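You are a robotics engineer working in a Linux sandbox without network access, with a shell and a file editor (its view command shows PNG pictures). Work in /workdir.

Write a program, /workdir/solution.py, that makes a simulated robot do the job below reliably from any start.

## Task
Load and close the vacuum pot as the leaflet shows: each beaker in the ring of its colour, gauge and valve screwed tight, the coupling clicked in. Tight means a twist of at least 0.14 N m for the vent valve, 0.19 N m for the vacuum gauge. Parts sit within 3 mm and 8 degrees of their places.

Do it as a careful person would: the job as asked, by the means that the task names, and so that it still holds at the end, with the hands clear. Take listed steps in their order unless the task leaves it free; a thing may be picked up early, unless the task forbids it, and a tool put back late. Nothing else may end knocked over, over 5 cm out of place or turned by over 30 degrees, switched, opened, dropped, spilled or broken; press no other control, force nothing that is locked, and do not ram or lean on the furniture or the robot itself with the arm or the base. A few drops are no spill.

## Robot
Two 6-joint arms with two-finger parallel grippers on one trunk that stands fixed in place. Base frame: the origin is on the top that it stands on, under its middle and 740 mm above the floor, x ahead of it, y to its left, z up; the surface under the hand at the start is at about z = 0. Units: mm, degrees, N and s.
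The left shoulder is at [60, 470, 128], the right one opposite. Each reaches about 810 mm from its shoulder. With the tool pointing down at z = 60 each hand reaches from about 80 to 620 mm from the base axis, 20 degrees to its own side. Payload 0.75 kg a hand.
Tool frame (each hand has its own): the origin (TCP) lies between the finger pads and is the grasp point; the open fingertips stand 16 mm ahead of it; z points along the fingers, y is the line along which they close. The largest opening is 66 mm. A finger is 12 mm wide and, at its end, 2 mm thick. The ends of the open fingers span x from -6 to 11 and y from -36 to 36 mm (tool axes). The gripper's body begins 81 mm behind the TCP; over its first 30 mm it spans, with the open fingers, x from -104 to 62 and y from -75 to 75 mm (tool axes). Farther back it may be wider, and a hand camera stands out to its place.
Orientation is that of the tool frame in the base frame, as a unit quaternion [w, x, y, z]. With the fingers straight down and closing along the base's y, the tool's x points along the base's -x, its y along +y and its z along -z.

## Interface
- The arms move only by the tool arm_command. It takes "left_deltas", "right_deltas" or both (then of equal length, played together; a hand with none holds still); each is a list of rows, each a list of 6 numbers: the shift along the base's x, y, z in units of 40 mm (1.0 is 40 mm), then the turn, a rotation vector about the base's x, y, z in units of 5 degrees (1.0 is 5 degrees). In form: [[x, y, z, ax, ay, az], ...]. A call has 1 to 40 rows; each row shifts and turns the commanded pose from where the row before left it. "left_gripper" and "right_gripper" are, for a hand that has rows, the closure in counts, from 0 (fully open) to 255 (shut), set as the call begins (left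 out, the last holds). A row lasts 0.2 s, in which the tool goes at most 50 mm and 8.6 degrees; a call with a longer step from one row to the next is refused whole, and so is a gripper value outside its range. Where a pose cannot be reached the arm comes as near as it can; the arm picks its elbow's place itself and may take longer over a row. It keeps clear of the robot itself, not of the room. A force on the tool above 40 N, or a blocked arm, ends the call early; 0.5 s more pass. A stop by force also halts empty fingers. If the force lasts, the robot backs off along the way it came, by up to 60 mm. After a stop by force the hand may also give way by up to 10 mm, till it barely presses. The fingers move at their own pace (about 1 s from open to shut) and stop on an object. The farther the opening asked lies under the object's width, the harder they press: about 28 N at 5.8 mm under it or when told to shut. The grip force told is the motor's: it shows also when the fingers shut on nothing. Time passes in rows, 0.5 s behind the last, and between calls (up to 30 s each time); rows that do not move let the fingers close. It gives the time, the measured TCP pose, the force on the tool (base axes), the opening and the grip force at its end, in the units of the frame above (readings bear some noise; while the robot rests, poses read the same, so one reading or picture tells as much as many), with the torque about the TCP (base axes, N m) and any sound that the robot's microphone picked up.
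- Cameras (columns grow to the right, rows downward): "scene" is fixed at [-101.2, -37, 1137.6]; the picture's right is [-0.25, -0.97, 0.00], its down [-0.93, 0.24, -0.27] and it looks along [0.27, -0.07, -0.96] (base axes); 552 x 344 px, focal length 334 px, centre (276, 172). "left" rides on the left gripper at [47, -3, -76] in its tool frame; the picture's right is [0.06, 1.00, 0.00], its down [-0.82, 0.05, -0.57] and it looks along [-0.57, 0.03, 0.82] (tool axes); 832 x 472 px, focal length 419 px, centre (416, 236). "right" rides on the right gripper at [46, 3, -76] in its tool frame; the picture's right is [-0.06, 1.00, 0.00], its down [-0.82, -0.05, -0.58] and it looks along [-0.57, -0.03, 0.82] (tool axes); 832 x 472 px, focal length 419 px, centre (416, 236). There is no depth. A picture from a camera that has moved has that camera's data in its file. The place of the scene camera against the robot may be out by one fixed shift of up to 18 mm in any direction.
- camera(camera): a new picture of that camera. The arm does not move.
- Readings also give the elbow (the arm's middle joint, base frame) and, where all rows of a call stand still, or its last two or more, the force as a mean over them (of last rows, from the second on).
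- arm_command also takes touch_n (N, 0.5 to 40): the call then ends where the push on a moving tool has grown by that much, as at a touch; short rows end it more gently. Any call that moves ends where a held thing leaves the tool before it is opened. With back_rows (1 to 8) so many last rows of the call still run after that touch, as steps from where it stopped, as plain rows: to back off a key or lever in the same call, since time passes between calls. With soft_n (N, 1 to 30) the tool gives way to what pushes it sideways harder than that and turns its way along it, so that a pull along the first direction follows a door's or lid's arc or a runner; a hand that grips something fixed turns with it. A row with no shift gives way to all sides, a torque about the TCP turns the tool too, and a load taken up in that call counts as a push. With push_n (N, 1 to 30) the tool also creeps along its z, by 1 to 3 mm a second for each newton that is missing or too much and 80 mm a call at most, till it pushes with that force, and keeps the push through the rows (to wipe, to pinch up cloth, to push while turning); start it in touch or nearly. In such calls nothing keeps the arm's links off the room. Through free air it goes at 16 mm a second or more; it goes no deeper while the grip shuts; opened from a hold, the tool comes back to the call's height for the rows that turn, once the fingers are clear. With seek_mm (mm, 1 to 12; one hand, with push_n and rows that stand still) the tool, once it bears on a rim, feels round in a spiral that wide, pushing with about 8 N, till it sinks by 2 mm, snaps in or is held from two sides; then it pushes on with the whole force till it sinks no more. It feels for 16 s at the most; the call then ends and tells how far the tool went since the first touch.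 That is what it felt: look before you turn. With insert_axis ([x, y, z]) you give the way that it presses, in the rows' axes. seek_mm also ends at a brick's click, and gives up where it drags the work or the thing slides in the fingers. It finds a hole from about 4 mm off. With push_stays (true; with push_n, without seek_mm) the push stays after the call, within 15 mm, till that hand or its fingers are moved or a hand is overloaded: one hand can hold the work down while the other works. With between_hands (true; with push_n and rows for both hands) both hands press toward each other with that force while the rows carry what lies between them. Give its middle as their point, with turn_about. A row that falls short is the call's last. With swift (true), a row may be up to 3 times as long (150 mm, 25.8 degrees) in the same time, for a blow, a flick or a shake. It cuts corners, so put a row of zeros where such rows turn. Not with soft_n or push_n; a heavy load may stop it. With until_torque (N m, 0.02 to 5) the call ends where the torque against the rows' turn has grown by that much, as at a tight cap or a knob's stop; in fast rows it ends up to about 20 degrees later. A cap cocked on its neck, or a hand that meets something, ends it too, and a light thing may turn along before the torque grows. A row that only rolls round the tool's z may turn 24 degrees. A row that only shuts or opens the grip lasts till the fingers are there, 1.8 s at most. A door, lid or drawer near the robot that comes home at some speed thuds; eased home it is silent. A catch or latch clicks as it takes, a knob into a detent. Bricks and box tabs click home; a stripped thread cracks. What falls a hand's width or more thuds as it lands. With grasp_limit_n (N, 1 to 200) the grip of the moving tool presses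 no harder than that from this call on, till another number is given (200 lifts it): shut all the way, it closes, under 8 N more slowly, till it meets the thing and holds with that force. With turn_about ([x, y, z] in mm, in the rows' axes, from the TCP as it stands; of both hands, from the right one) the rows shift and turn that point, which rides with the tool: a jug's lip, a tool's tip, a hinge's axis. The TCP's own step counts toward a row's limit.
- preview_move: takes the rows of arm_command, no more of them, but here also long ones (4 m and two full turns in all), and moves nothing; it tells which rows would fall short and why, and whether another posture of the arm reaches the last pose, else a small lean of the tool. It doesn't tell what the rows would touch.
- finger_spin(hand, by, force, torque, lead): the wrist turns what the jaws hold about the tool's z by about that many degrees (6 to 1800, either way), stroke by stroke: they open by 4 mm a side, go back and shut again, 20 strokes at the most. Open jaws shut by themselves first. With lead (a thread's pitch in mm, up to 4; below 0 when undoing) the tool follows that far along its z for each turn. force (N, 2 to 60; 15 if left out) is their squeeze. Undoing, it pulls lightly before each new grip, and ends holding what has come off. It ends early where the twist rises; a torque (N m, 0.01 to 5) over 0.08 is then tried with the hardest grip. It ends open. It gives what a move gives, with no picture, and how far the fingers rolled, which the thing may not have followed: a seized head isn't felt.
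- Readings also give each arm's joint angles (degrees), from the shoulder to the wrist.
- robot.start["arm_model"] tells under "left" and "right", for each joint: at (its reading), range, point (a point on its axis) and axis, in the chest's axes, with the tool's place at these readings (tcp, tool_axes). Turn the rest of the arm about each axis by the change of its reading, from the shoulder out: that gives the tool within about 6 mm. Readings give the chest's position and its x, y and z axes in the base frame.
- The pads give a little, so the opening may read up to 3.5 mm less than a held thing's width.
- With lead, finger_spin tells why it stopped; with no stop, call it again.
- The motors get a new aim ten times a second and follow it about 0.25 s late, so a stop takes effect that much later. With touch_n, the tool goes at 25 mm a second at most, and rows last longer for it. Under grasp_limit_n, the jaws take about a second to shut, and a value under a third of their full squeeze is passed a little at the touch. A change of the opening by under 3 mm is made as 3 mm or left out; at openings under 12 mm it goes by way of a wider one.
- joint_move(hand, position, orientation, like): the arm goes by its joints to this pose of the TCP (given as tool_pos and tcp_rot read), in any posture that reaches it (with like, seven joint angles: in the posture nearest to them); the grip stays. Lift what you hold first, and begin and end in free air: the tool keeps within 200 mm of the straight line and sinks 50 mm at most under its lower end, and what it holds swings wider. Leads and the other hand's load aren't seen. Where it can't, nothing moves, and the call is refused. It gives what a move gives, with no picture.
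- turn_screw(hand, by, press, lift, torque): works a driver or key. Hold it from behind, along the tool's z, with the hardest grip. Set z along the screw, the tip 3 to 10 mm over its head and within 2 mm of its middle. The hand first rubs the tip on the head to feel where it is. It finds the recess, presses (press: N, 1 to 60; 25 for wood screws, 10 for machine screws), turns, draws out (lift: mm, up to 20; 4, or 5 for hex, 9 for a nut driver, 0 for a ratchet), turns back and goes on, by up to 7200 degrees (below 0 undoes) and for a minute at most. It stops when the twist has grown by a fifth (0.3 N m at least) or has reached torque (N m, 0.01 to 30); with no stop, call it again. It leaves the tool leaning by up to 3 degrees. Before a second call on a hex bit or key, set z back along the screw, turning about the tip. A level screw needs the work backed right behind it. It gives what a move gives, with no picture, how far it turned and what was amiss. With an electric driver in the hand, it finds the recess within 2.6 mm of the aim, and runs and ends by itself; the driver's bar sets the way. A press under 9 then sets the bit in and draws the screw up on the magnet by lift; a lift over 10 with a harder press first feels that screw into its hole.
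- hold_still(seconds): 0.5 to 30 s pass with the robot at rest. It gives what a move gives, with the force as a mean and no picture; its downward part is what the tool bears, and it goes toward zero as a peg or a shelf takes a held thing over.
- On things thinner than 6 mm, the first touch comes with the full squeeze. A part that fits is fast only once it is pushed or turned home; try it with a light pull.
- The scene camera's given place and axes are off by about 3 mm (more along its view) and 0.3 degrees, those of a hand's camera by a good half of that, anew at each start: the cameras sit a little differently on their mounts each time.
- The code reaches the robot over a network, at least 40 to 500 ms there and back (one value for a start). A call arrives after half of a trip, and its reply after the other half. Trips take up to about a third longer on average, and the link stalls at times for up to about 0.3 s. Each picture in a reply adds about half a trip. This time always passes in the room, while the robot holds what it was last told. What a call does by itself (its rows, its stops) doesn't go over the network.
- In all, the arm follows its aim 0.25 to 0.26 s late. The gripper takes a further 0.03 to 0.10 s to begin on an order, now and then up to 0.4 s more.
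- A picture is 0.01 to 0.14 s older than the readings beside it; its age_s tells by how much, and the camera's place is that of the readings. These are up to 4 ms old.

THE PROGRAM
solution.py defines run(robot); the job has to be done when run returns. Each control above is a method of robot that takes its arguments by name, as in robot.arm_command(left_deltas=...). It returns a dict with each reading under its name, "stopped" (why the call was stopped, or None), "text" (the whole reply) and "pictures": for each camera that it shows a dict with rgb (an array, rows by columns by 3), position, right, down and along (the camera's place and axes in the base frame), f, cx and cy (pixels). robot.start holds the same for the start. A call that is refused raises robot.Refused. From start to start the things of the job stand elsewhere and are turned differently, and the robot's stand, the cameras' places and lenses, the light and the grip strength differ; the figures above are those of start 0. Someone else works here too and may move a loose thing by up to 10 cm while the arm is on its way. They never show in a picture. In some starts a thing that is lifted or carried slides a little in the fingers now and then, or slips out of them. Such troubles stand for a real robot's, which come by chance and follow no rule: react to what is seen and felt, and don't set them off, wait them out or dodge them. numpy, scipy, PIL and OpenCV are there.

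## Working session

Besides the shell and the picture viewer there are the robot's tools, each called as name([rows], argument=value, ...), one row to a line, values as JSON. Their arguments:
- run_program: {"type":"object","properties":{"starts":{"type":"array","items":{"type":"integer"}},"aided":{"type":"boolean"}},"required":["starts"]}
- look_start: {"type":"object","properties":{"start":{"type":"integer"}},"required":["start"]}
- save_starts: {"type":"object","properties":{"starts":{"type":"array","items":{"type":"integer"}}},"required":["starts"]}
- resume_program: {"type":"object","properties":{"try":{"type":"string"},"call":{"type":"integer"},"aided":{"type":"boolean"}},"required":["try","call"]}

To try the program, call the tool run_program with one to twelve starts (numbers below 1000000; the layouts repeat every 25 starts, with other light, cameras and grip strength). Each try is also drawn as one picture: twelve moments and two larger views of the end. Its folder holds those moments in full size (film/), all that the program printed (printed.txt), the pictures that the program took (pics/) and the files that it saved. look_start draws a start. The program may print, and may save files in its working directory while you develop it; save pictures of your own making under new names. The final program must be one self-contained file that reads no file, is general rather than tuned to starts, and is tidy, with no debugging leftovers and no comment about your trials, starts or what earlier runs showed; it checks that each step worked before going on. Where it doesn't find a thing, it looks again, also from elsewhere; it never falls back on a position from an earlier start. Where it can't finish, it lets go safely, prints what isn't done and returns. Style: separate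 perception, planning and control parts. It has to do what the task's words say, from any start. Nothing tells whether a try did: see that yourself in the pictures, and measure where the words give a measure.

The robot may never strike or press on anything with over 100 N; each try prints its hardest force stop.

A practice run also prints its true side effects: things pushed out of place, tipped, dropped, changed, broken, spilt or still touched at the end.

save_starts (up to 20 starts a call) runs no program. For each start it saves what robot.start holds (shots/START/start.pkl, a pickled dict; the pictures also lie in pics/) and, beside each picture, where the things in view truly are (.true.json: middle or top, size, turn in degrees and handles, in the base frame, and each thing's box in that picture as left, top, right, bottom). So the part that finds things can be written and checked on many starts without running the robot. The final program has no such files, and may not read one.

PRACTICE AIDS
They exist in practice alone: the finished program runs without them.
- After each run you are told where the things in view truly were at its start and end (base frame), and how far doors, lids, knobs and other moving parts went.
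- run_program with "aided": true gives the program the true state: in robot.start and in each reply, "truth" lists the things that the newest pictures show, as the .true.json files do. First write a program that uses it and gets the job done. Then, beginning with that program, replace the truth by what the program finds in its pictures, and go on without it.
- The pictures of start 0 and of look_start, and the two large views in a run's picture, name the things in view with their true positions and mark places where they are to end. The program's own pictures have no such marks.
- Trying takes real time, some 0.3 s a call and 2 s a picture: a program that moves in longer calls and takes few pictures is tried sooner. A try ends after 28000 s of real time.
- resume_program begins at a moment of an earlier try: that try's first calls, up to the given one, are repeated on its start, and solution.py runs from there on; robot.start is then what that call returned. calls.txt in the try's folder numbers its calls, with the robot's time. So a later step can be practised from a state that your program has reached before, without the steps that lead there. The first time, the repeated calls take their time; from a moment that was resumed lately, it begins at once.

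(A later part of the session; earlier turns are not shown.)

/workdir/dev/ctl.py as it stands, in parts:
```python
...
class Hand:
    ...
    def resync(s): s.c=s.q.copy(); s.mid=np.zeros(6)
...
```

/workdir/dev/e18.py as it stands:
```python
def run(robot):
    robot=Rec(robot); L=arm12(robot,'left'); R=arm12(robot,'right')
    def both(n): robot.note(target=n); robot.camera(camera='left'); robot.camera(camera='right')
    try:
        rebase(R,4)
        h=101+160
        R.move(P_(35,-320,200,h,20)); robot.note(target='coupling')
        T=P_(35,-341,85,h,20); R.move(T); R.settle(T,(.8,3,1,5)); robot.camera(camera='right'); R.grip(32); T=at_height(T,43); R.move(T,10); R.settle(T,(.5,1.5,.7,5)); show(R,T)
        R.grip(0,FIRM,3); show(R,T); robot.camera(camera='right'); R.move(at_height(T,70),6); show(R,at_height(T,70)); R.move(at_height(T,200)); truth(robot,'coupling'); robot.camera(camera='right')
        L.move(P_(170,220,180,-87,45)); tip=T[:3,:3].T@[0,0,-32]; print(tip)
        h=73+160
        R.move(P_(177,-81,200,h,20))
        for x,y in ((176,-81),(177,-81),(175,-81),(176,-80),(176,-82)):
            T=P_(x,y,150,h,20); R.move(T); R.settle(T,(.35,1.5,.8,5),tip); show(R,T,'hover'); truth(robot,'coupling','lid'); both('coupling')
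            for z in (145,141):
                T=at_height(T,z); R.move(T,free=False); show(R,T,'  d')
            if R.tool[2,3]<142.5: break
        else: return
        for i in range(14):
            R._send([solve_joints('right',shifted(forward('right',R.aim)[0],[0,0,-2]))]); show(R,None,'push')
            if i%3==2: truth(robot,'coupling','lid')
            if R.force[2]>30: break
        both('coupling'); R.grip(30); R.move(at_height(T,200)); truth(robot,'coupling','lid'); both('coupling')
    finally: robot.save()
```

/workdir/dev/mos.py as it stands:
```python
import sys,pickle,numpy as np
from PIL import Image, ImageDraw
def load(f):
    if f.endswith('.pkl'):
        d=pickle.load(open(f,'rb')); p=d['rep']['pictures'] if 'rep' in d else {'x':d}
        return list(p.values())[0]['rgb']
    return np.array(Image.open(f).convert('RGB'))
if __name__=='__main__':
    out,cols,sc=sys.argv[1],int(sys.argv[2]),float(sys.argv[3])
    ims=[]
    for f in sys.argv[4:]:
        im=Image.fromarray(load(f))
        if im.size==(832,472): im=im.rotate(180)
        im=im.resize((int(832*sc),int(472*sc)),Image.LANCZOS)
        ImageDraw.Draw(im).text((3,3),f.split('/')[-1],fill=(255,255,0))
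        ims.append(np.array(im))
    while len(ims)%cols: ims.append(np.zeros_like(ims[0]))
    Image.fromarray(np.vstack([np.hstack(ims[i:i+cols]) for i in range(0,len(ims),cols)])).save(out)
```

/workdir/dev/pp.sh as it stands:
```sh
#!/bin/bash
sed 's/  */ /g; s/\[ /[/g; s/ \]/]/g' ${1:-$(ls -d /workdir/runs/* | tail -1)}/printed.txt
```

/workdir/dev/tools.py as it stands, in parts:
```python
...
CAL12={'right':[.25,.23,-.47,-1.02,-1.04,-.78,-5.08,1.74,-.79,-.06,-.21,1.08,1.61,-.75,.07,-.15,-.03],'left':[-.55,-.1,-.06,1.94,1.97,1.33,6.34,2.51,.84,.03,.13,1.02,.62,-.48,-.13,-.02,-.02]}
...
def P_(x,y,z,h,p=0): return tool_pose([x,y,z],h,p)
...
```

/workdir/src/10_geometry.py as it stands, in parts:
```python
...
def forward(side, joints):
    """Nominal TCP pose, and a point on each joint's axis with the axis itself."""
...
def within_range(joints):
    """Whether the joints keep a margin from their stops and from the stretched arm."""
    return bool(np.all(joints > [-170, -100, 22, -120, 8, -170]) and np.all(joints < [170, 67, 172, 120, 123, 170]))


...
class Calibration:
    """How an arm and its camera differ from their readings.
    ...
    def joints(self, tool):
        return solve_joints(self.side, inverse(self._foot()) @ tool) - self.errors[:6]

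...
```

resume_program(try="024_start12", call=499, aided=true)

```text
start 12: the program crashed; ended at 714 s after 16 calls; force stops 0; side effects: none; picture: runs/025_start12/film.png
truly, at the start (base frame, mm): vacuum pot middle [180.0, -20.0, 37.0], turned -90.0 degrees; beaker carrier middle [72.0, 187.0, 37.0], turned -90.0 degrees; red resin beaker middle [236.0, -311.0, 34.0], turned -90.0 degrees; red resin beaker middle [236.0, -239.0, 34.0], turned -90.0 degrees; grey resin beaker middle [164.0, -239.0, 34.0], turned -90.0 degrees; white resin beaker middle [164.0, -311.0, 34.0], turned -90.0 degrees; sealing ring middle [200.0, -275.0, 14.0], turned -90.0 degrees; acrylic lid middle [210.0, 305.0, 30.0], turned -90.0 degrees; vacuum gauge middle [35.0, -265.0, 36.0], turned -90.0 degrees; vent valve middle [35.0, -190.0, 36.0], turned -90.0 degrees; hose coupling middle [35.0, -340.0, 37.0], turned -90.0 degrees; beaker board middle [150.0, -275.0, 13.0], turned -90.0 degrees; vacuum lid board middle [150.0, 255.0, 4.0], turned -90.0 degrees
truly, at the end (base frame, mm): vacuum pot middle [180.0, -20.0, 37.0], turned -90.0 degrees; beaker carrier middle [180.0, -20.0, 37.0], turned -90.0 degrees; red resin beaker middle [151.0, -52.0, 38.0], turned -180.0 degrees; red resin beaker middle [210.0, 11.0, 38.0], turned -90.0 degrees; grey resin beaker middle [211.0, -51.0, 38.0], turned 92.0 degrees; white resin beaker middle [149.0, 11.0, 38.0], turned 0.0 degrees; sealing ring middle [180.0, -21.0, 75.0], turned -85.0 degrees; acrylic lid middle [180.0, -21.0, 90.0], turned -94.0 degrees; vacuum gauge middle [180.0, -21.0, 123.0], turned 44.0 degrees; vent valve middle [184.0, 39.0, 123.0], turned 38.0 degrees; hose coupling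 middle [35.0, -341.0, 37.0], turned -90.0 degrees; vacuum lid board middle [150.0, 255.0, 4.0], turned -90.0 degrees; beaker board middle [150.0, -276.0, 13.0], turned -90.0 degrees; vacuum pot leaflet middle [430.0, -40.0, 133.0], turned -89.0 degrees
r rebase [180.2  38.6 197.3] e  q5 109.8 lag [-0.04  1.18 -0.4  -0.02  0.24  0.  ] f [ -4.7 -24.8  -9.6] 0.0 w 39.8 0.1 688.6 
Traceback (most recent call last):
  File "solution.py", line 392, in run
    T=P_(35,-341,85,h,20); R.move(T); R.settle(T,(.8,3,1,5)); robot.camera(camera='right'); R.grip(32); T=at_height(T,43); R.move(T,10); R.settle(T,(.5,1.5,.7,5)); show(R,T)
                                                                                                                           ~~~~~~^^^^^^
  File "solution.py", line 307, in move
    raise Setback(f"the {self.side} arm cannot reach {np.round(goal[:3, 3])}")
<run_path>.Setback: the right arm cannot reach [  35. -341.   43.]
```

```bash
cd /workdir; dev/pp.sh | head -130; ls runs/025_start12/pics/*_{left,right}.png
```

```text
r rebase [180.2 38.6 197.3] e q5 109.8 lag [-0.04 1.18 -0.4 -0.02 0.24 0.] f [-4.7 -24.8 -9.6] 0.0 w 39.8 0.1 688.6 
Traceback (most recent call last):
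 File "solution.py", line 392, in run
 T=P_(35,-341,85,h,20); R.move(T); R.settle(T,(.8,3,1,5)); robot.camera(camera='right'); R.grip(32); T=at_height(T,43); R.move(T,10); R.settle(T,(.5,1.5,.7,5)); show(R,T)
 ~~~~~~^^^^^^
 File "solution.py", line 307, in move
 raise Setback(f"the {self.side} arm cannot reach {np.round(goal[:3, 3])}")
<run_path>.Setback: the right arm cannot reach [35. -341. 43.]
runs/025_start12/pics/559_right.png
runs/025_start12/pics/575_right.pngls: cannot access 'runs/025_start12/pics/*_left.png': No such file or directory
```

```bash
cd /workdir; cat src/10_geometry.py src/30_control.py dev/tools.py > /tmp/t.py; cat >> /tmp/t.py <<'E'
c=Calibration('right',np.eye(4)); c.errors=np.array(CAL12['right'])
for h in (240,250,255,261,270,280,290):
  for p in (15,20,25):
    T=P_(35,-341,43,h,p); print(h,p,c.joints(T), np.hypot(*(forward('right',c.joints(T))[0][:2,3]-[60,-470])).round(1), c.joints(P_(177,-81,150,h-28,p)))
E
python /tmp/t.py; python dev/mos.py pics/v.png 2 1 runs/025_start12/pics/{559,575}_right.png
```

```text
240 15 [  87.48  -22.63  152.44    8.95   64.99 -155.85] 123.6 [  67.77   18.14   81.76   10.     93.6  -143.78]
240 20 [  85.11  -18.37  150.4    10.42   67.7  -159.03] 123.9 [  66.56   21.01   78.39   12.58   98.41 -144.62]
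240 25 [  83.16  -14.11  148.38   11.56   70.48 -161.62] 124.3 [  65.45   23.94   75.06   15.1   103.16 -145.13]
250 15 [  90.2   -21.81  151.81    7.     65.44 -162.06] 123.3 [  68.75   19.07   80.34    8.     95.29 -152.54]
250 20 [  88.46  -17.44  149.6     8.07   68.24 -164.38] 123.6 [  67.83   22.23   76.47   10.    100.6  -153.09]
250 25 [  87.04  -13.12  147.43    8.9    71.11 -166.26] 123.8 [  66.99   25.46   72.62   11.97  105.85 -153.34]
255 15 [  91.58  -21.49  151.56    6.     65.61 -165.12] 123.1 [  69.27   19.45   79.77    6.94   95.96 -156.93]
255 20 [  90.16  -17.08  149.29    6.88   68.46 -167.03] 123.4 [  68.5    22.73   75.68    8.63  101.48 -157.35]
255 25 [  88.99  -12.74  147.06    7.56   71.36 -168.56] 123.6 [  67.79   26.08   71.61   10.31  106.95 -157.52]
261 15 [  93.27  -21.19  151.32    4.8    65.78 -168.78] 123.0 [  69.91   19.81   79.2     5.63   96.63 -162.21]
261 20 [  92.22  -16.74  148.99    5.45   68.66 -170.19] 123.2 [  69.32   23.22   74.91    6.94  102.35 -162.51]
261 25 [  91.35  -12.39  146.7     5.95   71.59 -171.32] 123.4 [  68.78   26.68   70.62    8.24  108.02 -162.59]
270 15 [  95.83  -20.9   151.09    2.97   65.94 -174.22] 122.7 [  70.91   20.18   78.63    3.61   97.29 -170.14]
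270 20 [  95.33  -16.43  148.7     3.28   68.86 -174.9 ] 122.9 [  70.59   23.71   74.12    4.31  103.23 -170.28]
270 25 [  94.91  -12.05  146.36    3.52   71.82 -175.45] 123.0 [  70.3    27.3    69.6     5.02  109.12 -170.31]
280 15 [ 98.7  -20.82 151.02   0.93  65.98 179.75] 122.5 [  72.03   20.33   78.39    1.31   97.56 -178.97]
280 20 [ 98.8  -16.34 148.61   0.87  68.91 179.87] 122.5 [  72.02   23.9    73.8     1.33  103.58 -178.97]
280 25 [ 98.87 -11.96 146.25   0.82  71.89 179.97] 122.6 [  72.02   27.54   69.18    1.35  109.56 -178.96]
290 15 [101.57 -20.99 151.15  -1.11  65.89 173.73] 122.2 [ 73.16  20.2   78.59  -1.    97.33 172.2 ]
290 20 [102.26 -16.52 148.76  -1.54  68.79 174.65] 122.2 [ 73.46  23.73  74.07  -1.66 103.27 172.34]
290 25 [102.84 -12.16 146.44  -1.89  71.75 175.39] 122.3 [ 73.74  27.32  69.53  -2.33 109.17 172.37]
```

View /workdir/pics/v.png

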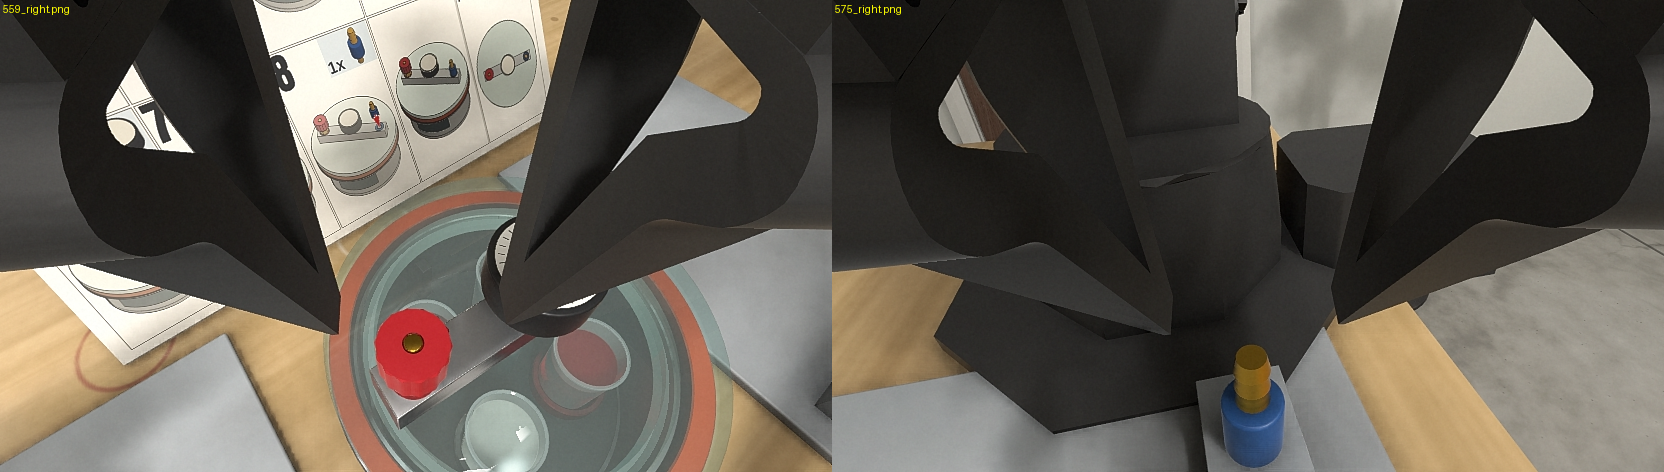

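```bash
cd /workdir; sed -i 's/\[-170, -100, 22, -120, 8, -170\]/[-170, -100, 22, -120, 8, -173]/; s/\[170, 67, 172, 120, 123, 170\]/[170, 67, 172, 120, 123, 173]/' src/10_geometry.py
sed -i 's/R.move(P_(35,-320,200,h,20)); //' dev/e18.py; tail -3 runs/025_start12/calls.txt
cat src/10_geometry.py src/30_control.py dev/tools.py dev/e18.py > solution.py
```

```text
513 712.5 s arm_command
514 712.8 s camera
515 713.9 s arm_command
```

resume_program(try="025_start12", call=515, aided=true)

```text
start 12: the program crashed; ended at 729 s after 15 calls; force stops 0; side effects: none; picture: runs/026_start12/film.png
truly, at the start (base frame, mm): vacuum pot middle [180.0, -20.0, 37.0], turned -90.0 degrees; beaker carrier middle [72.0, 187.0, 37.0], turned -90.0 degrees; red resin beaker middle [236.0, -311.0, 34.0], turned -90.0 degrees; red resin beaker middle [236.0, -239.0, 34.0], turned -90.0 degrees; grey resin beaker middle [164.0, -239.0, 34.0], turned -90.0 degrees; white resin beaker middle [164.0, -311.0, 34.0], turned -90.0 degrees; sealing ring middle [200.0, -275.0, 14.0], turned -90.0 degrees; acrylic lid middle [210.0, 305.0, 30.0], turned -90.0 degrees; vacuum gauge middle [35.0, -265.0, 36.0], turned -90.0 degrees; vent valve middle [35.0, -190.0, 36.0], turned -90.0 degrees; hose coupling middle [35.0, -340.0, 37.0], turned -90.0 degrees; beaker board middle [150.0, -275.0, 13.0], turned -90.0 degrees; vacuum lid board middle [150.0, 255.0, 4.0], turned -90.0 degrees
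truly, at the end (base frame, mm): vacuum pot middle [180.0, -20.0, 37.0], turned -90.0 degrees; beaker carrier middle [180.0, -20.0, 37.0], turned -90.0 degrees; red resin beaker middle [151.0, -52.0, 38.0], turned -180.0 degrees; red resin beaker middle [210.0, 11.0, 38.0], turned -90.0 degrees; grey resin beaker middle [211.0, -51.0, 38.0], turned 92.0 degrees; white resin beaker middle [149.0, 11.0, 38.0], turned 0.0 degrees; sealing ring middle [180.0, -21.0, 75.0], turned -85.0 degrees; acrylic lid middle [180.0, -21.0, 90.0], turned -94.0 degrees; vacuum gauge middle [180.0, -21.0, 123.0], turned 44.0 degrees; vent valve middle [184.0, 39.0, 123.0], turned 38.0 degrees; hose coupling middle [35.0, -341.0, 37.0], turned -90.0 degrees; vacuum lid board middle [150.0, 255.0, 4.0], turned -90.0 degrees; beaker board middle [150.0, -276.0, 13.0], turned -90.0 degrees; vacuum pot leaflet middle [430.0, -40.0, 133.0], turned -89.0 degrees
r rebase [  31.5 -342.2  100.1] e  q5 -168.2 lag [-0.11 -0.02 -0.12  0.03  0.39 -0.1 ] f [-1.  -0.8 -3.7] -0.06 w 31.8 0.2 714.8 
Traceback (most recent call last):
  File "solution.py", line 392, in run
    T=P_(35,-341,85,h,20); R.move(T); R.settle(T,(.8,3,1,5)); robot.camera(camera='right'); R.grip(32); T=at_height(T,43); R.move(T,10); R.settle(T,(.5,1.5,.7,5)); show(R,T)
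                                                                                                                           ~~~~~~^^^^^^
  File "solution.py", line 314, in move
    self._follow(path, free)
    ~~~~~~~~~~~~^^^^^^^^^^^^
  File "solution.py", line 299, in _follow
    raise Setback(f"the {self.side} arm did not get where it was sent")
<run_path>.Setback: the right arm did not get where it was sent
```

```bash
cd /workdir; dev/pp.sh | head -130; ls runs/026_start12/pics/*_{left,right}.png
```

```text
r rebase [31.5 -342.2 100.1] e q5 -168.2 lag [-0.11 -0.02 -0.12 0.03 0.39 -0.1] f [-1. -0.8 -3.7] -0.06 w 31.8 0.2 714.8 
Traceback (most recent call last):
 File "solution.py", line 392, in run
 T=P_(35,-341,85,h,20); R.move(T); R.settle(T,(.8,3,1,5)); robot.camera(camera='right'); R.grip(32); T=at_height(T,43); R.move(T,10); R.settle(T,(.5,1.5,.7,5)); show(R,T)
 ~~~~~~^^^^^^
 File "solution.py", line 314, in move
 self._follow(path, free)
 ~~~~~~~~~~~~^^^^^^^^^^^^
 File "solution.py", line 299, in _follow
 raise Setback(f"the {self.side} arm did not get where it was sent")
<run_path>.Setback: the right arm did not get where it was sent
runs/026_start12/pics/591_right.pngls: cannot access 'runs/026_start12/pics/*_left.png': No such file or directory
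```

```bash
cd /workdir; python - <<'E'
import pickle
for r in ('025','026'):
    log=pickle.load(open(f'runs/{r}_start12/log.pkl','rb'))
    for n,k,rep in log[1:]:
        print(n,len(k.get('right_deltas',[])), ' | '.join(l for l in rep.get('text','').split('\n') if not l.startswith(('left','chest','right_tcp','right_ft','right_g','right_f','right_e','right joints'))))
E
```

```text
joint_move 0 clock: 688.6 | right_tool_pos: [183.7, 32.2, 198.0] | right_joint angles: [75.8, 38.6, 0.0, 37.4, 1.0, 106.2, 109.8]
arm_command 40 clock: 697.4 | right_tool_pos: [62.0, -267.3, 199.9] | right_joint angles: [86.0, -17.7, 0.0, 115.7, 3.5, 99.6, -125.0]
arm_command 14 clock: 701.0 | right_tool_pos: [37.9, -327.6, 201.7] | right_joint angles: [91.9, -27.4, 0.0, 123.9, 5.2, 104.0, -167.9]
note 0 
arm_command 6 clock: 703.0 | right_tool_pos: [37.2, -347.5, 95.8] | right_joint angles: [92.4, -24.1, 0.0, 143.0, 5.1, 82.1, -168.9] | right hand out of reach, approached as far as the arm can: row 6 (row 6: the arm would meet the robot's body; short by 8.0 mm and 0.0 degrees)
arm_command 1 clock: 703.9 | right_tool_pos: [37.1, -347.8, 95.6] | right_joint angles: [92.4, -24.1, 0.0, 143.0, 5.1, 82.1, -168.9]
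arm_command 1 clock: 704.9 | right_tool_pos: [37.1, -347.9, 95.5] | right_joint angles: [92.4, -24.1, 0.0, 143.1, 5.1, 82.1, -168.9]
arm_command 1 clock: 705.8 | right_tool_pos: [37.0, -348.2, 95.0] | right_joint angles: [92.4, -24.1, 0.0, 143.1, 5.1, 82.1, -168.9]
arm_command 1 clock: 706.8 | right_tool_pos: [37.0, -348.3, 94.9] | right_joint angles: [92.5, -24.1, 0.0, 143.1, 5.1, 82.1, -168.9]
arm_command 1 clock: 707.7 | right_tool_pos: [36.9, -348.4, 94.8] | right_joint angles: [92.5, -24.1, 0.0, 143.1, 5.1, 82.0, -168.9]
arm_command 1 clock: 708.7 | right_tool_pos: [36.9, -348.5, 94.7] | right_joint angles: [92.5, -24.1, 0.0, 143.2, 5.1, 82.0, -168.9]
arm_command 1 clock: 709.7 | right_tool_pos: [36.9, -348.6, 94.6] | right_joint angles: [92.5, -24.1, 0.0, 143.2, 5.1, 82.0, -168.9]
arm_command 1 clock: 710.6 | right_tool_pos: [36.9, -348.7, 94.5] | right_joint angles: [92.5, -24.1, 0.0, 143.2, 5.1, 82.0, -168.9]
arm_command 1 clock: 711.6 | right_tool_pos: [37.0, -348.6, 94.6] | right_joint angles: [92.5, -24.1, 0.0, 143.2, 5.1, 82.0, -168.9]
arm_command 1 clock: 712.5 | right_tool_pos: [36.9, -348.7, 94.6] | right_joint angles: [92.5, -24.0, 0.0, 143.2, 5.1, 82.0, -168.9]
camera 0 taken
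arm_command 1 clock: 713.9 | right_tool_pos: [34.4, -348.8, 100.3] | right_joint angles: [93.7, -24.0, 0.0, 142.1, 5.1, 83.8, -168.4]
joint_move 0 clock: 714.8 | right_tool_pos: [34.4, -350.0, 101.6] | right_joint angles: [93.8, -24.1, 0.0, 142.0, 5.1, 84.4, -168.2]
note 0 
arm_command 1 clock: 715.8 | right_tool_pos: [34.4, -350.0, 101.6] | right_joint angles: [93.8, -24.1, 0.0, 142.0, 5.1, 84.4, -168.2] | right hand out of reach, approached as far as the arm can: row 1 (row 1: the arm would meet the robot's body; short by 18.0 mm and 1.0 degrees)
arm_command 1 clock: 716.7 | right_tool_pos: [34.4, -350.1, 101.6] | right_joint angles: [93.8, -24.1, 0.0, 142.0, 5.1, 84.4, -168.2]
arm_command 1 clock: 717.7 | right_tool_pos: [34.5, -350.2, 101.6] | right_joint angles: [93.8, -24.1, 0.0, 142.0, 5.1, 84.4, -168.3]
arm_command 1 clock: 718.6 | right_tool_pos: [34.5, -350.2, 101.5] | right_joint angles: [93.8, -24.1, 0.0, 142.0, 5.1, 84.4, -168.3]
arm_command 1 clock: 719.6 | right_tool_pos: [34.5, -350.2, 101.5] | right_joint angles: [93.8, -24.1, 0.0, 142.0, 5.1, 84.4, -168.3]
arm_command 1 clock: 720.6 | right_tool_pos: [34.6, -350.3, 101.5] | right_joint angles: [93.8, -24.1, 0.0, 142.0, 5.1, 84.4, -168.3]
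arm_command 1 clock: 721.5 | right_tool_pos: [34.6, -350.3, 101.4] | right_joint angles: [93.8, -24.1, 0.0, 142.0, 5.1, 84.4, -168.3]
arm_command 1 clock: 722.5 | right_tool_pos: [34.6, -350.3, 101.4] | right_joint angles: [93.8, -24.1, 0.0, 142.1, 5.1, 84.4, -168.3]
arm_command 1 clock: 723.4 | right_tool_pos: [34.6, -350.4, 101.4] | right_joint angles: [93.8, -24.1, 0.0, 142.1, 5.1, 84.4, -168.3]
arm_command 1 clock: 724.3 | right_tool_pos: [34.6, -350.4, 101.4] | right_joint angles: [93.8, -24.1, 0.0, 142.1, 5.1, 84.4, -168.3]
arm_command 1 clock: 725.3 | right_tool_pos: [34.7, -350.4, 101.4] | right_joint angles: [93.8, -24.1, 0.0, 142.1, 5.1, 84.4, -168.3]
camera 0 taken
arm_command 1 clock: 726.6 | right_tool_pos: [32.1, -351.3, 115.5] | right_joint angles: [95.2, -24.8, 0.0, 139.9, 4.8, 88.3, -167.2]
arm_command 14 clock: 728.8 | right_tool_pos: [31.2, -350.6, 105.5] | right_joint angles: [95.4, -23.6, 0.0, 141.1, 5.0, 85.8, -167.4] | right hand out of reach, approached as far as the arm can: row 7 (row 7: the arm would meet the robot's body; short by 7.0 mm and 0.0 degrees)
```

```bash
cd /workdir
sed -i 's/h=101+160/h=91; R.move(P_(35,-320,200,h,-15))/; s/,h,20)/,h,-15)/g; s/h=73+160/h=90/' dev/e18.py
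cat src/10_geometry.py src/30_control.py dev/tools.py dev/e18.py > solution.py
```

```text
(no output)
```

resume_program(try="024_start12", call=499, aided=true)

```text
start 12: the program crashed; ended at 710 s after 16 calls; force stops 0; side effects: none; picture: runs/027_start12/film.png
truly, at the start (base frame, mm): vacuum pot middle [180.0, -20.0, 37.0], turned -90.0 degrees; beaker carrier middle [72.0, 187.0, 37.0], turned -90.0 degrees; red resin beaker middle [236.0, -311.0, 34.0], turned -90.0 degrees; red resin beaker middle [236.0, -239.0, 34.0], turned -90.0 degrees; grey resin beaker middle [164.0, -239.0, 34.0], turned -90.0 degrees; white resin beaker middle [164.0, -311.0, 34.0], turned -90.0 degrees; sealing ring middle [200.0, -275.0, 14.0], turned -90.0 degrees; acrylic lid middle [210.0, 305.0, 30.0], turned -90.0 degrees; vacuum gauge middle [35.0, -265.0, 36.0], turned -90.0 degrees; vent valve middle [35.0, -190.0, 36.0], turned -90.0 degrees; hose coupling middle [35.0, -340.0, 37.0], turned -90.0 degrees; beaker board middle [150.0, -275.0, 13.0], turned -90.0 degrees; vacuum lid board middle [150.0, 255.0, 4.0], turned -90.0 degrees
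truly, at the end (base frame, mm): vacuum pot middle [180.0, -20.0, 37.0], turned -90.0 degrees; beaker carrier middle [180.0, -20.0, 37.0], turned -90.0 degrees; red resin beaker middle [151.0, -52.0, 38.0], turned -180.0 degrees; red resin beaker middle [210.0, 11.0, 38.0], turned -90.0 degrees; grey resin beaker middle [211.0, -51.0, 38.0], turned 92.0 degrees; white resin beaker middle [149.0, 11.0, 38.0], turned 0.0 degrees; sealing ring middle [180.0, -21.0, 75.0], turned -85.0 degrees; acrylic lid middle [180.0, -21.0, 90.0], turned -94.0 degrees; vacuum gauge middle [180.0, -21.0, 123.0], turned 44.0 degrees; vent valve middle [184.0, 39.0, 123.0], turned 38.0 degrees; hose coupling middle [35.0, -341.0, 37.0], turned -90.0 degrees; vacuum lid board middle [150.0, 255.0, 4.0], turned -90.0 degrees; beaker board middle [150.0, -276.0, 13.0], turned -90.0 degrees; vacuum pot leaflet middle [430.0, -40.0, 133.0], turned -89.0 degrees
r rebase [180.4  38.6 197.1] e  q5 109.8 lag [ 0.01  1.2  -0.47 -0.01  0.25  0.02] f [ -6.4 -23.6 -10.6] -0.02 w 39.8 0.2 688.6 
Traceback (most recent call last):
  File "solution.py", line 392, in run
    T=P_(35,-341,85,h,-15); R.move(T); R.settle(T,(.8,3,1,5)); robot.camera(camera='right'); R.grip(32); T=at_height(T,43); R.move(T,10); R.settle(T,(.5,1.5,.7,5)); show(R,T)
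                                                                                                                            ~~~~~~^^^^^^
  File "solution.py", line 314, in move
    self._follow(path, free)
    ~~~~~~~~~~~~^^^^^^^^^^^^
  File "solution.py", line 299, in _follow
    raise Setback(f"the {self.side} arm did not get where it was sent")
<run_path>.Setback: the right arm did not get where it was sent
```

```bash
cd /workdir; dev/pp.sh | head -130; ls runs/027_start12/pics/*_{left,right}.png
```

```text
r rebase [180.4 38.6 197.1] e q5 109.8 lag [0.01 1.2 -0.47 -0.01 0.25 0.02] f [-6.4 -23.6 -10.6] -0.02 w 39.8 0.2 688.6 
Traceback (most recent call last):
 File "solution.py", line 392, in run
 T=P_(35,-341,85,h,-15); R.move(T); R.settle(T,(.8,3,1,5)); robot.camera(camera='right'); R.grip(32); T=at_height(T,43); R.move(T,10); R.settle(T,(.5,1.5,.7,5)); show(R,T)
 ~~~~~~^^^^^^
 File "solution.py", line 314, in move
 self._follow(path, free)
 ~~~~~~~~~~~~^^^^^^^^^^^^
 File "solution.py", line 299, in _follow
 raise Setback(f"the {self.side} arm did not get where it was sent")
<run_path>.Setback: the right arm did not get where it was sent
runs/027_start12/pics/560_right.png
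runs/027_start12/pics/574_right.pngls: cannot access 'runs/027_start12/pics/*_left.png': No such file or directory
```

```bash
cd /workdir; cat > dev/lg.py <<'E'
import pickle,sys,glob
f=sys.argv[1] if len(sys.argv)>1 else sorted(glob.glob('/workdir/runs/*'))[-1]
log=pickle.load(open(f+'/log.pkl','rb'))
for n,k,rep in log[1:]:
    print(n,len(k.get('right_deltas',[])), ' | '.join(l for l in rep.get('text','').split('\n') if not l.startswith(('left','chest','right_tcp','right_ft','right_f','right_e','right joints'))))
E
python dev/lg.py; python dev/mos.py pics/v.png 2 1 runs/027_start12/pics/574_right.png runs/027_start12/film/$(ls runs/027_start12/film | tail -1)
```

```text
joint_move 0 clock: 688.6 | right_tool_pos: [183.9, 32.1, 197.8] | right_gripper_width: 39.8 | right_joint angles: [75.8, 38.6, 0.0, 37.4, 1.0, 106.1, 109.8]
arm_command 26 clock: 694.6 | right_tool_pos: [38.5, -327.2, 201.6] | right_gripper_width: 39.8 | right_joint angles: [95.2, -30.3, 0.0, 124.9, 2.5, 101.4, 5.5]
note 0 
arm_command 6 clock: 696.4 | right_tool_pos: [38.1, -346.3, 102.4] | right_gripper_width: 39.8 | right_joint angles: [96.1, -28.6, 0.0, 143.4, 2.5, 81.4, 5.3] | right hand out of reach, approached as far as the arm can: row 5 (row 5: the arm would meet the robot's body; short by 8.0 mm and 0.0 degrees)
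arm_command 1 clock: 697.3 | right_tool_pos: [38.1, -346.5, 101.9] | right_gripper_width: 39.8 | right_joint angles: [96.1, -28.6, 0.0, 143.5, 2.5, 81.3, 5.3]
arm_command 1 clock: 698.3 | right_tool_pos: [38.1, -346.8, 101.7] | right_gripper_width: 39.8 | right_joint angles: [96.1, -28.6, 0.0, 143.5, 2.5, 81.3, 5.3]
arm_command 1 clock: 699.2 | right_tool_pos: [38.1, -347.0, 101.5] | right_gripper_width: 39.8 | right_joint angles: [96.1, -28.6, 0.0, 143.6, 2.5, 81.3, 5.3]
arm_command 1 clock: 700.2 | right_tool_pos: [38.1, -347.1, 101.4] | right_gripper_width: 39.8 | right_joint angles: [96.1, -28.6, 0.0, 143.6, 2.5, 81.3, 5.3]
arm_command 1 clock: 701.1 | right_tool_pos: [38.1, -347.2, 101.3] | right_gripper_width: 39.8 | right_joint angles: [96.1, -28.6, 0.0, 143.6, 2.5, 81.3, 5.3]
arm_command 1 clock: 702.0 | right_tool_pos: [37.9, -347.1, 101.2] | right_gripper_width: 39.8 | right_joint angles: [96.1, -28.6, 0.0, 143.7, 2.6, 81.3, 5.3]
arm_command 1 clock: 703.0 | right_tool_pos: [37.9, -347.2, 101.1] | right_gripper_width: 39.8 | right_joint angles: [96.1, -28.5, 0.0, 143.7, 2.6, 81.2, 5.3]
arm_command 1 clock: 704.0 | right_tool_pos: [37.9, -347.4, 101.0] | right_gripper_width: 39.8 | right_joint angles: [96.1, -28.5, 0.0, 143.7, 2.6, 81.2, 5.3]
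arm_command 1 clock: 704.9 | right_tool_pos: [37.9, -347.5, 100.9] | right_gripper_width: 39.8 | right_joint angles: [96.1, -28.5, 0.0, 143.7, 2.6, 81.2, 5.3]
arm_command 1 clock: 705.8 | right_tool_pos: [37.9, -347.6, 100.8] | right_gripper_width: 39.8 | right_joint angles: [96.1, -28.5, 0.0, 143.7, 2.6, 81.2, 5.3]
camera 0 taken
arm_command 1 clock: 707.7 | right_tool_pos: [39.4, -345.3, 113.0] | right_gripper_width: 31.8 | right_joint angles: [95.4, -28.5, 0.0, 141.4, 2.6, 84.4, 5.3]
arm_command 13 clock: 710.0 | right_tool_pos: [38.9, -345.5, 91.2] | right_gripper_width: 31.8 | right_joint angles: [95.4, -26.1, 0.0, 144.4, 2.7, 79.2, 5.2] | right hand out of reach, approached as far as the arm can: row 8 (row 8: the arm would meet the robot's body; short by 7.0 mm and 0.0 degrees)
```

View /workdir/pics/v.png

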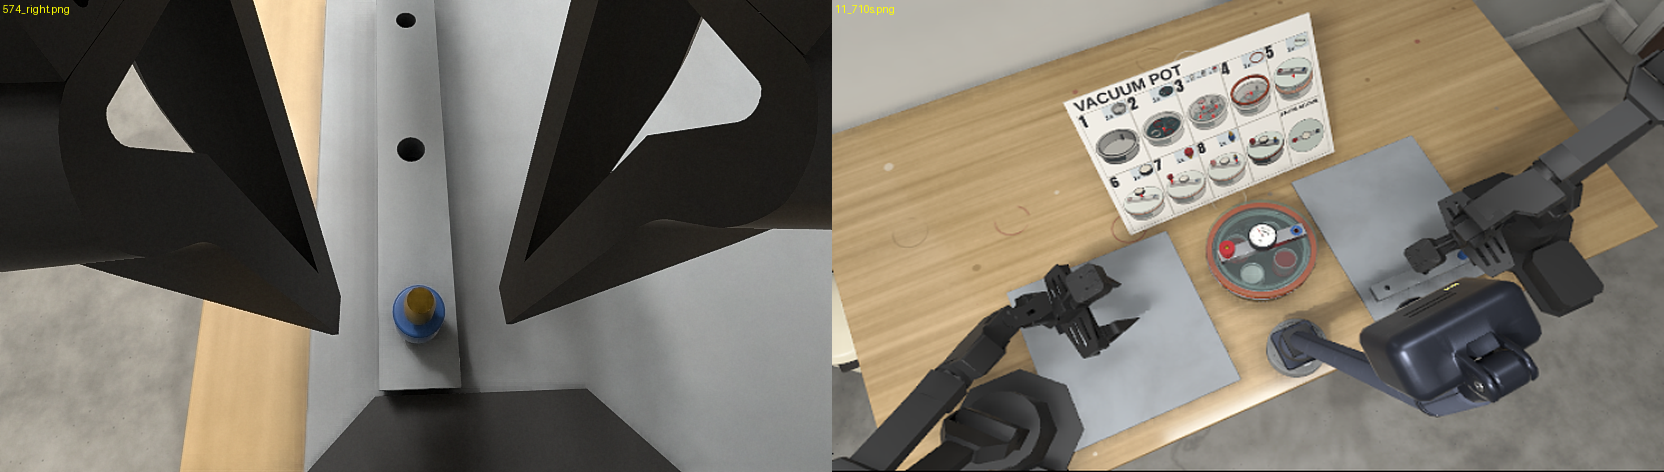

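```bash
cd /workdir
sed -i 's/T=P_(35,-341,85,h,-15)/T=P_(35,-335,85,h,-15)/; s/T=P_(x,y,150,h,-15)/T=P_(x,y+6,150,h,-15)/; s/@\[0,0,-32\]/@[0,-6,-32]/; s/h=91;/h=90;/; s/T=at_height(T,43)/T=at_height(T,44)/' dev/e18.py
cat src/10_geometry.py src/30_control.py dev/tools.py dev/e18.py > solution.py
```

```text
(no output)
```

resume_program(try="024_start12", call=499, aided=true)

```text
start 12: the program ran to its end; ended at 762 s after 75 calls; force stops 0; side effects: vp coupling is still touched; picture: runs/028_start12/film.png
truly, at the start (base frame, mm): vacuum pot middle [180.0, -20.0, 37.0], turned -90.0 degrees; beaker carrier middle [72.0, 187.0, 37.0], turned -90.0 degrees; red resin beaker middle [236.0, -311.0, 34.0], turned -90.0 degrees; red resin beaker middle [236.0, -239.0, 34.0], turned -90.0 degrees; grey resin beaker middle [164.0, -239.0, 34.0], turned -90.0 degrees; white resin beaker middle [164.0, -311.0, 34.0], turned -90.0 degrees; sealing ring middle [200.0, -275.0, 14.0], turned -90.0 degrees; acrylic lid middle [210.0, 305.0, 30.0], turned -90.0 degrees; vacuum gauge middle [35.0, -265.0, 36.0], turned -90.0 degrees; vent valve middle [35.0, -190.0, 36.0], turned -90.0 degrees; hose coupling middle [35.0, -340.0, 37.0], turned -90.0 degrees; beaker board middle [150.0, -275.0, 13.0], turned -90.0 degrees; vacuum lid board middle [150.0, 255.0, 4.0], turned -90.0 degrees
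truly, at the end (base frame, mm): vacuum pot middle [180.0, -20.0, 37.0], turned -90.0 degrees; beaker carrier middle [180.0, -20.0, 37.0], turned -90.0 degrees; red resin beaker middle [151.0, -52.0, 38.0], turned -180.0 degrees; red resin beaker middle [210.0, 11.0, 38.0], turned -90.0 degrees; grey resin beaker middle [211.0, -51.0, 38.0], turned 92.0 degrees; white resin beaker middle [149.0, 11.0, 38.0], turned 0.0 degrees; sealing ring middle [180.0, -21.0, 75.0], turned -85.0 degrees; acrylic lid middle [180.0, -21.0, 90.0], turned -94.0 degrees; vacuum gauge middle [180.0, -21.0, 123.0], turned 44.0 degrees; vent valve middle [184.0, 39.0, 123.0], turned 38.0 degrees; hose coupling middle [177.0, -81.0, 136.0], turned -90.0 degrees; vacuum lid board middle [150.0, 255.0, 4.0], turned -90.0 degrees; beaker board middle [150.0, -276.0, 13.0], turned -90.0 degrees; vacuum pot leaflet middle [430.0, -40.0, 133.0], turned -89.0 degrees
] e [-0.1  0.8  3.4  0.4  0.   0.1] q5 -14.6 lag [ 0.02  1.18  0.8  -0.03 -0.4  -0.13] f [ 3.3 11.8 17.2] -0.14 w 16.5 33.4 726.2 
r hover [177.1 -75.  151.4] e [ 0.1  0.   1.4  0.1 -0.  -1.6] q5 -13.3 lag [-0.    0.9  -0.06 -0.03  0.23  0.21] f [-2.5 -7.6 -0.7] 0.01 w 16.5 32.6 731.9 
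  TRUE acrylic lid [180.0, -21.0, 90.0] -94.0 0 [68.0, 112.0]
  TRUE hose coupling [177.0, -80.0, 145.0] -92.0 0 [119.0, 171.0]
r   d [177.  -74.9 144.9] e [-0.   0.1 -0.1  0.  -0.1  0. ] q5 -14.6 lag [ 0.18  1.09  0.4  -0.2  -0.15 -0.22] f [0.4 3.1 4.8] -0.08 w 16.5 33.3 733.9 
r   d [177.  -75.  144.7] e [ 0.   0.   3.7  0.1 -0.2  0.1] q5 -14.7 lag [-0.1   1.32  0.78  0.19 -0.63 -0.13] f [ 2.  10.5 17.5] -0.05 w 16.5 33.6 734.8 
r hover [174.6 -74.9 150.8] e [-0.4  0.1  0.8 -0.2 -0.   1.1] q5 -15.4 lag [-0.08 -0.49 -0.07 -0.04  0.19 -0.3 ] f [ 0.1 -1.  -4.1] 0.04 w 16.5 32.8 740.6 
  TRUE acrylic lid [180.0, -21.0, 90.0] -94.0 0 [68.0, 112.0]
  TRUE hose coupling [174.0, -80.0, 144.0] -89.0 0 [118.0, 170.0]
r   d [173.8 -75.1 144.9] e [-1.2 -0.1 -0.1  0.1  0.1  0.1] q5 -14.4 lag [-0.4   0.72  0.24  0.12 -0.1   0.15] f [1.3 4.8 5.1] 0.03 w 16.5 32.9 742.6 
r   d [174.  -75.1 144.5] e [-1.  -0.1  3.5  0.1  0.2  0. ] q5 -14.4 lag [-0.43  1.17  0.61 -0.32 -0.64  0.19] f [ 1.9  9.8 16.8] 0.0 w 16.5 32.9 743.5 
r hover [176.2 -73.7 148.9] e [ 0.2  0.3 -1.1 -0.3  0.1 -1.7] q5 -13.1 lag [-0.19  0.83 -0.02  0.07  0.13 -0.15] f [ -4.6 -14.8  -4.6] 0.0 w 16.5 33.0 750.2 
  TRUE acrylic lid [180.0, -21.0, 90.0] -94.0 0 [68.0, 112.0]
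  TRUE hose coupling [176.0, -79.0, 142.0] -92.0 0 [116.0, 168.0]
r   d [177.2 -73.7 144.4] e [ 1.2  0.3 -0.6 -0.1 -0.3 -0.1] q5 -14.3 lag [ 0.06 -0.71  0.56  0.11 -0.24 -0.37] f [ 3.9 15.9  3.6] -0.04 w 16.5 32.8 752.2 
r   d [176.9 -73.6 144.4] e [ 0.9  0.4  3.4  0.3 -0.3  0.2] q5 -14.6 lag [ 0.05 -0.5   0.82  0.53 -0.46 -0.19] f [ 6.1 13.8  7.2] -0.02 w 16.5 33.0 753.2 
r hover [175.9 -75.9 149. ] e [-0.1  0.1 -1.  -0.3  0.3  0.1] q5 -14.8 lag [-0.13  0.81  0.23  0.05 -0.26  0.28] f [-2.2 -6.5  1.2] -0.02 w 16.5 32.9 759.1 
  TRUE acrylic lid [180.0, -21.0, 90.0] -94.0 0 [68.0, 112.0]
  TRUE hose coupling [176.0, -81.0, 142.0] -90.0 0 [116.0, 168.0]
r   d [177.2 -75.2 145. ] e [ 1.2  0.8 -0.   0.1 -0.2  0. ] q5 -14.6 lag [ 0.11 -0.62  0.67 -0.04 -0.16  0.32] f [ 5.  13.8  2. ] -0.02 w 16.5 33.5 761.2 
r   d [176.8 -75.6 143.7] e [ 0.8  0.4  2.7  0.1 -0.1 -0.1] q5 -14.5 lag [ 0.2  -0.58  0.92  0.3  -0.58  0.32] f [ 5.  12.   6.8] 0.04 w 16.5 32.6 762.1
```

```bash
cd /workdir; dev/pp.sh | head -130; ls runs/028_start12/pics/*_{left,right}.png
```

```text
r rebase [180.4 38.6 197.1] e q5 109.8 lag [0.01 1.2 -0.47 -0.01 0.25 0.02] f [-6.4 -23.6 -10.6] -0.02 w 39.8 0.2 688.6 
r [35.4 -335.3 43.2] e [0.4 -0.3 -0.8 -0.1 0.1 0.2] q5 5.3 lag [0.23 0.51 0.33 0.12 -0.05 0.51] f [-2.2 1. 6.6] 0.0 w 31.8 0.0 700.6 
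r [35.8 -335.2 43.] e [0.8 -0.2 -1. -0.1 0.1 0.2] q5 5.2 lag [0.13 -0.03 -0.02 0.04 0.04 0.1] f [-2.5 -1.4 1.5] 0.01 w 16.5 32.7 701.9 
r [34.3 -334.9 69.6] e [-0.7 0.1 -0.4 -0.2 -0. 0.] q5 6.0 lag [0.02 -0.86 -0.36 -0.14 0.21 0.02] f [0. 0.4 -9.5] -0.05 w 16.5 33.3 704.8 
 TRUE hose coupling [35.0, -341.0, 195.0] -90.0 1 [169.0, 221.0]
[-2.49 -0. 32.46]
r hover [175.7 -75.4 148.3] e [-0.3 -0.4 -1.7 -0. -0.1 -0.4] q5 -14.1 lag [0. 0.85 0.01 0.06 -0.22 -0.06] f [-2.4 -9.4 -1.3] 0.05 w 16.5 33.3 723.2 
 TRUE acrylic lid [180.0, -21.0, 90.0] -94.0 0 [68.0, 112.0]
 TRUE hose coupling [175.0, -81.0, 142.0] -90.0 0 [116.0, 168.0]
r d [176.3 -73.7 146.6] e [0.3 1.3 1.6 0.5 -0.2 -0.1] q5 -14.4 lag [0.02 0.98 0.32 0.08 -0.05 -0.26] f [0.5 2.8 4.8] -0.04 w 16.5 32.7 725.3 
r d [175.9 -74.2 144.4] e [-0.1 0.8 3.4 0.4 0. 0.1] q5 -14.6 lag [0.02 1.18 0.8 -0.03 -0.4 -0.13] f [3.3 11.8 17.2] -0.14 w 16.5 33.4 726.2 
r hover [177.1 -75. 151.4] e [0.1 0. 1.4 0.1 -0. -1.6] q5 -13.3 lag [-0. 0.9 -0.06 -0.03 0.23 0.21] f [-2.5 -7.6 -0.7] 0.01 w 16.5 32.6 731.9 
 TRUE acrylic lid [180.0, -21.0, 90.0] -94.0 0 [68.0, 112.0]
 TRUE hose coupling [177.0, -80.0, 145.0] -92.0 0 [119.0, 171.0]
r d [177. -74.9 144.9] e [-0. 0.1 -0.1 0. -0.1 0.] q5 -14.6 lag [0.18 1.09 0.4 -0.2 -0.15 -0.22] f [0.4 3.1 4.8] -0.08 w 16.5 33.3 733.9 
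r d [177. -75. 144.7] e [0. 0. 3.7 0.1 -0.2 0.1] q5 -14.7 lag [-0.1 1.32 0.78 0.19 -0.63 -0.13] f [2. 10.5 17.5] -0.05 w 16.5 33.6 734.8 
r hover [174.6 -74.9 150.8] e [-0.4 0.1 0.8 -0.2 -0. 1.1] q5 -15.4 lag [-0.08 -0.49 -0.07 -0.04 0.19 -0.3] f [0.1 -1. -4.1] 0.04 w 16.5 32.8 740.6 
 TRUE acrylic lid [180.0, -21.0, 90.0] -94.0 0 [68.0, 112.0]
 TRUE hose coupling [174.0, -80.0, 144.0] -89.0 0 [118.0, 170.0]
r d [173.8 -75.1 144.9] e [-1.2 -0.1 -0.1 0.1 0.1 0.1] q5 -14.4 lag [-0.4 0.72 0.24 0.12 -0.1 0.15] f [1.3 4.8 5.1] 0.03 w 16.5 32.9 742.6 
r d [174. -75.1 144.5] e [-1. -0.1 3.5 0.1 0.2 0.] q5 -14.4 lag [-0.43 1.17 0.61 -0.32 -0.64 0.19] f [1.9 9.8 16.8] 0.0 w 16.5 32.9 743.5 
r hover [176.2 -73.7 148.9] e [0.2 0.3 -1.1 -0.3 0.1 -1.7] q5 -13.1 lag [-0.19 0.83 -0.02 0.07 0.13 -0.15] f [-4.6 -14.8 -4.6] 0.0 w 16.5 33.0 750.2 
 TRUE acrylic lid [180.0, -21.0, 90.0] -94.0 0 [68.0, 112.0]
 TRUE hose coupling [176.0, -79.0, 142.0] -92.0 0 [116.0, 168.0]
r d [177.2 -73.7 144.4] e [1.2 0.3 -0.6 -0.1 -0.3 -0.1] q5 -14.3 lag [0.06 -0.71 0.56 0.11 -0.24 -0.37] f [3.9 15.9 3.6] -0.04 w 16.5 32.8 752.2 
r d [176.9 -73.6 144.4] e [0.9 0.4 3.4 0.3 -0.3 0.2] q5 -14.6 lag [0.05 -0.5 0.82 0.53 -0.46 -0.19] f [6.1 13.8 7.2] -0.02 w 16.5 33.0 753.2 
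r hover [175.9 -75.9 149.] e [-0.1 0.1 -1. -0.3 0.3 0.1] q5 -14.8 lag [-0.13 0.81 0.23 0.05 -0.26 0.28] f [-2.2 -6.5 1.2] -0.02 w 16.5 32.9 759.1 
 TRUE acrylic lid [180.0, -21.0, 90.0] -94.0 0 [68.0, 112.0]
 TRUE hose coupling [176.0, -81.0, 142.0] -90.0 0 [116.0, 168.0]
r d [177.2 -75.2 145.] e [1.2 0.8 -0. 0.1 -0.2 0.] q5 -14.6 lag [0.11 -0.62 0.67 -0.04 -0.16 0.32] f [5. 13.8 2.] -0.02 w 16.5 33.5 761.2 
r d [176.8 -75.6 143.7] e [0.8 0.4 2.7 0.1 -0.1 -0.1] q5 -14.5 lag [0.2 -0.58 0.92 0.3 -0.58 0.32] f [5. 12. 6.8] 0.04 w 16.5 32.6 762.1 
runs/028_start12/pics/560_right.png
runs/028_start12/pics/564_right.png
runs/028_start12/pics/568_right.png
runs/028_start12/pics/572_right.png
runs/028_start12/pics/587_left.png
runs/028_start12/pics/588_right.png
runs/028_start12/pics/598_left.png
runs/028_start12/pics/599_right.png
runs/028_start12/pics/609_left.png
runs/028_start12/pics/610_right.png
runs/028_start12/pics/621_left.png
runs/028_start12/pics/622_right.png
runs/028_start12/pics/632_left.png
runs/028_start12/pics/633_right.png
```

```bash
cd /workdir; python dev/mos.py pics/v.png 2 1 runs/028_start12/pics/{568_right,572_right,587_left,588_right}.png; tail -76 runs/028_start12/calls.txt | tr '\n' ';' | sed 's/ s / /g'
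```

```text
499 687.5 camera;500 688.6 joint_move;501 694.6 arm_command;502 696.3 arm_command;503 696.6 camera;504 698.2 arm_command;505 700.6 arm_command;506 701.9 arm_command;507 702.1 camera;508 704.8 arm_command;509 706.9 arm_command;510 707.2 camera;511 707.5 camera;512 709.0 arm_command;513 712.4 arm_command;514 713.7 arm_command;515 714.6 arm_command;516 715.6 arm_command;517 716.5 arm_command;518 717.5 arm_command;519 718.5 arm_command;520 719.4 arm_command;521 720.4 arm_command;522 721.4 arm_command;523 722.3 arm_command;524 723.2 arm_command;525 723.5 camera;526 723.9 camera;527 724.2 camera;528 725.3 arm_command;529 726.2 arm_command;530 727.2 arm_command;531 728.1 arm_command;532 729.0 arm_command;533 730.0 arm_command;534 730.9 arm_command;535 731.9 arm_command;536 732.1 camera;537 732.5 camera;538 732.8 camera;539 733.9 arm_command;540 734.8 arm_command;541 735.8 arm_command;542 736.8 arm_command;543 737.7 arm_command;544 738.7 arm_command;545 739.6 arm_command;546 740.6 arm_command;547 740.8 camera;548 741.2 camera;549 741.5 camera;550 742.6 arm_command;551 743.5 arm_command;552 744.5 arm_command;553 745.4 arm_command;554 746.4 arm_command;555 747.3 arm_command;556 748.3 arm_command;557 749.3 arm_command;558 750.2 arm_command;559 750.5 camera;560 750.8 camera;561 751.2 camera;562 752.2 arm_command;563 753.2 arm_command;564 754.2 arm_command;565 755.3 arm_command;566 756.3 arm_command;567 757.2 arm_command;568 758.2 arm_command;569 759.1 arm_command;570 759.4 camera;571 759.8 camera;572 760.1 camera;573 761.2 arm_command;574 762.1 arm_command;
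```

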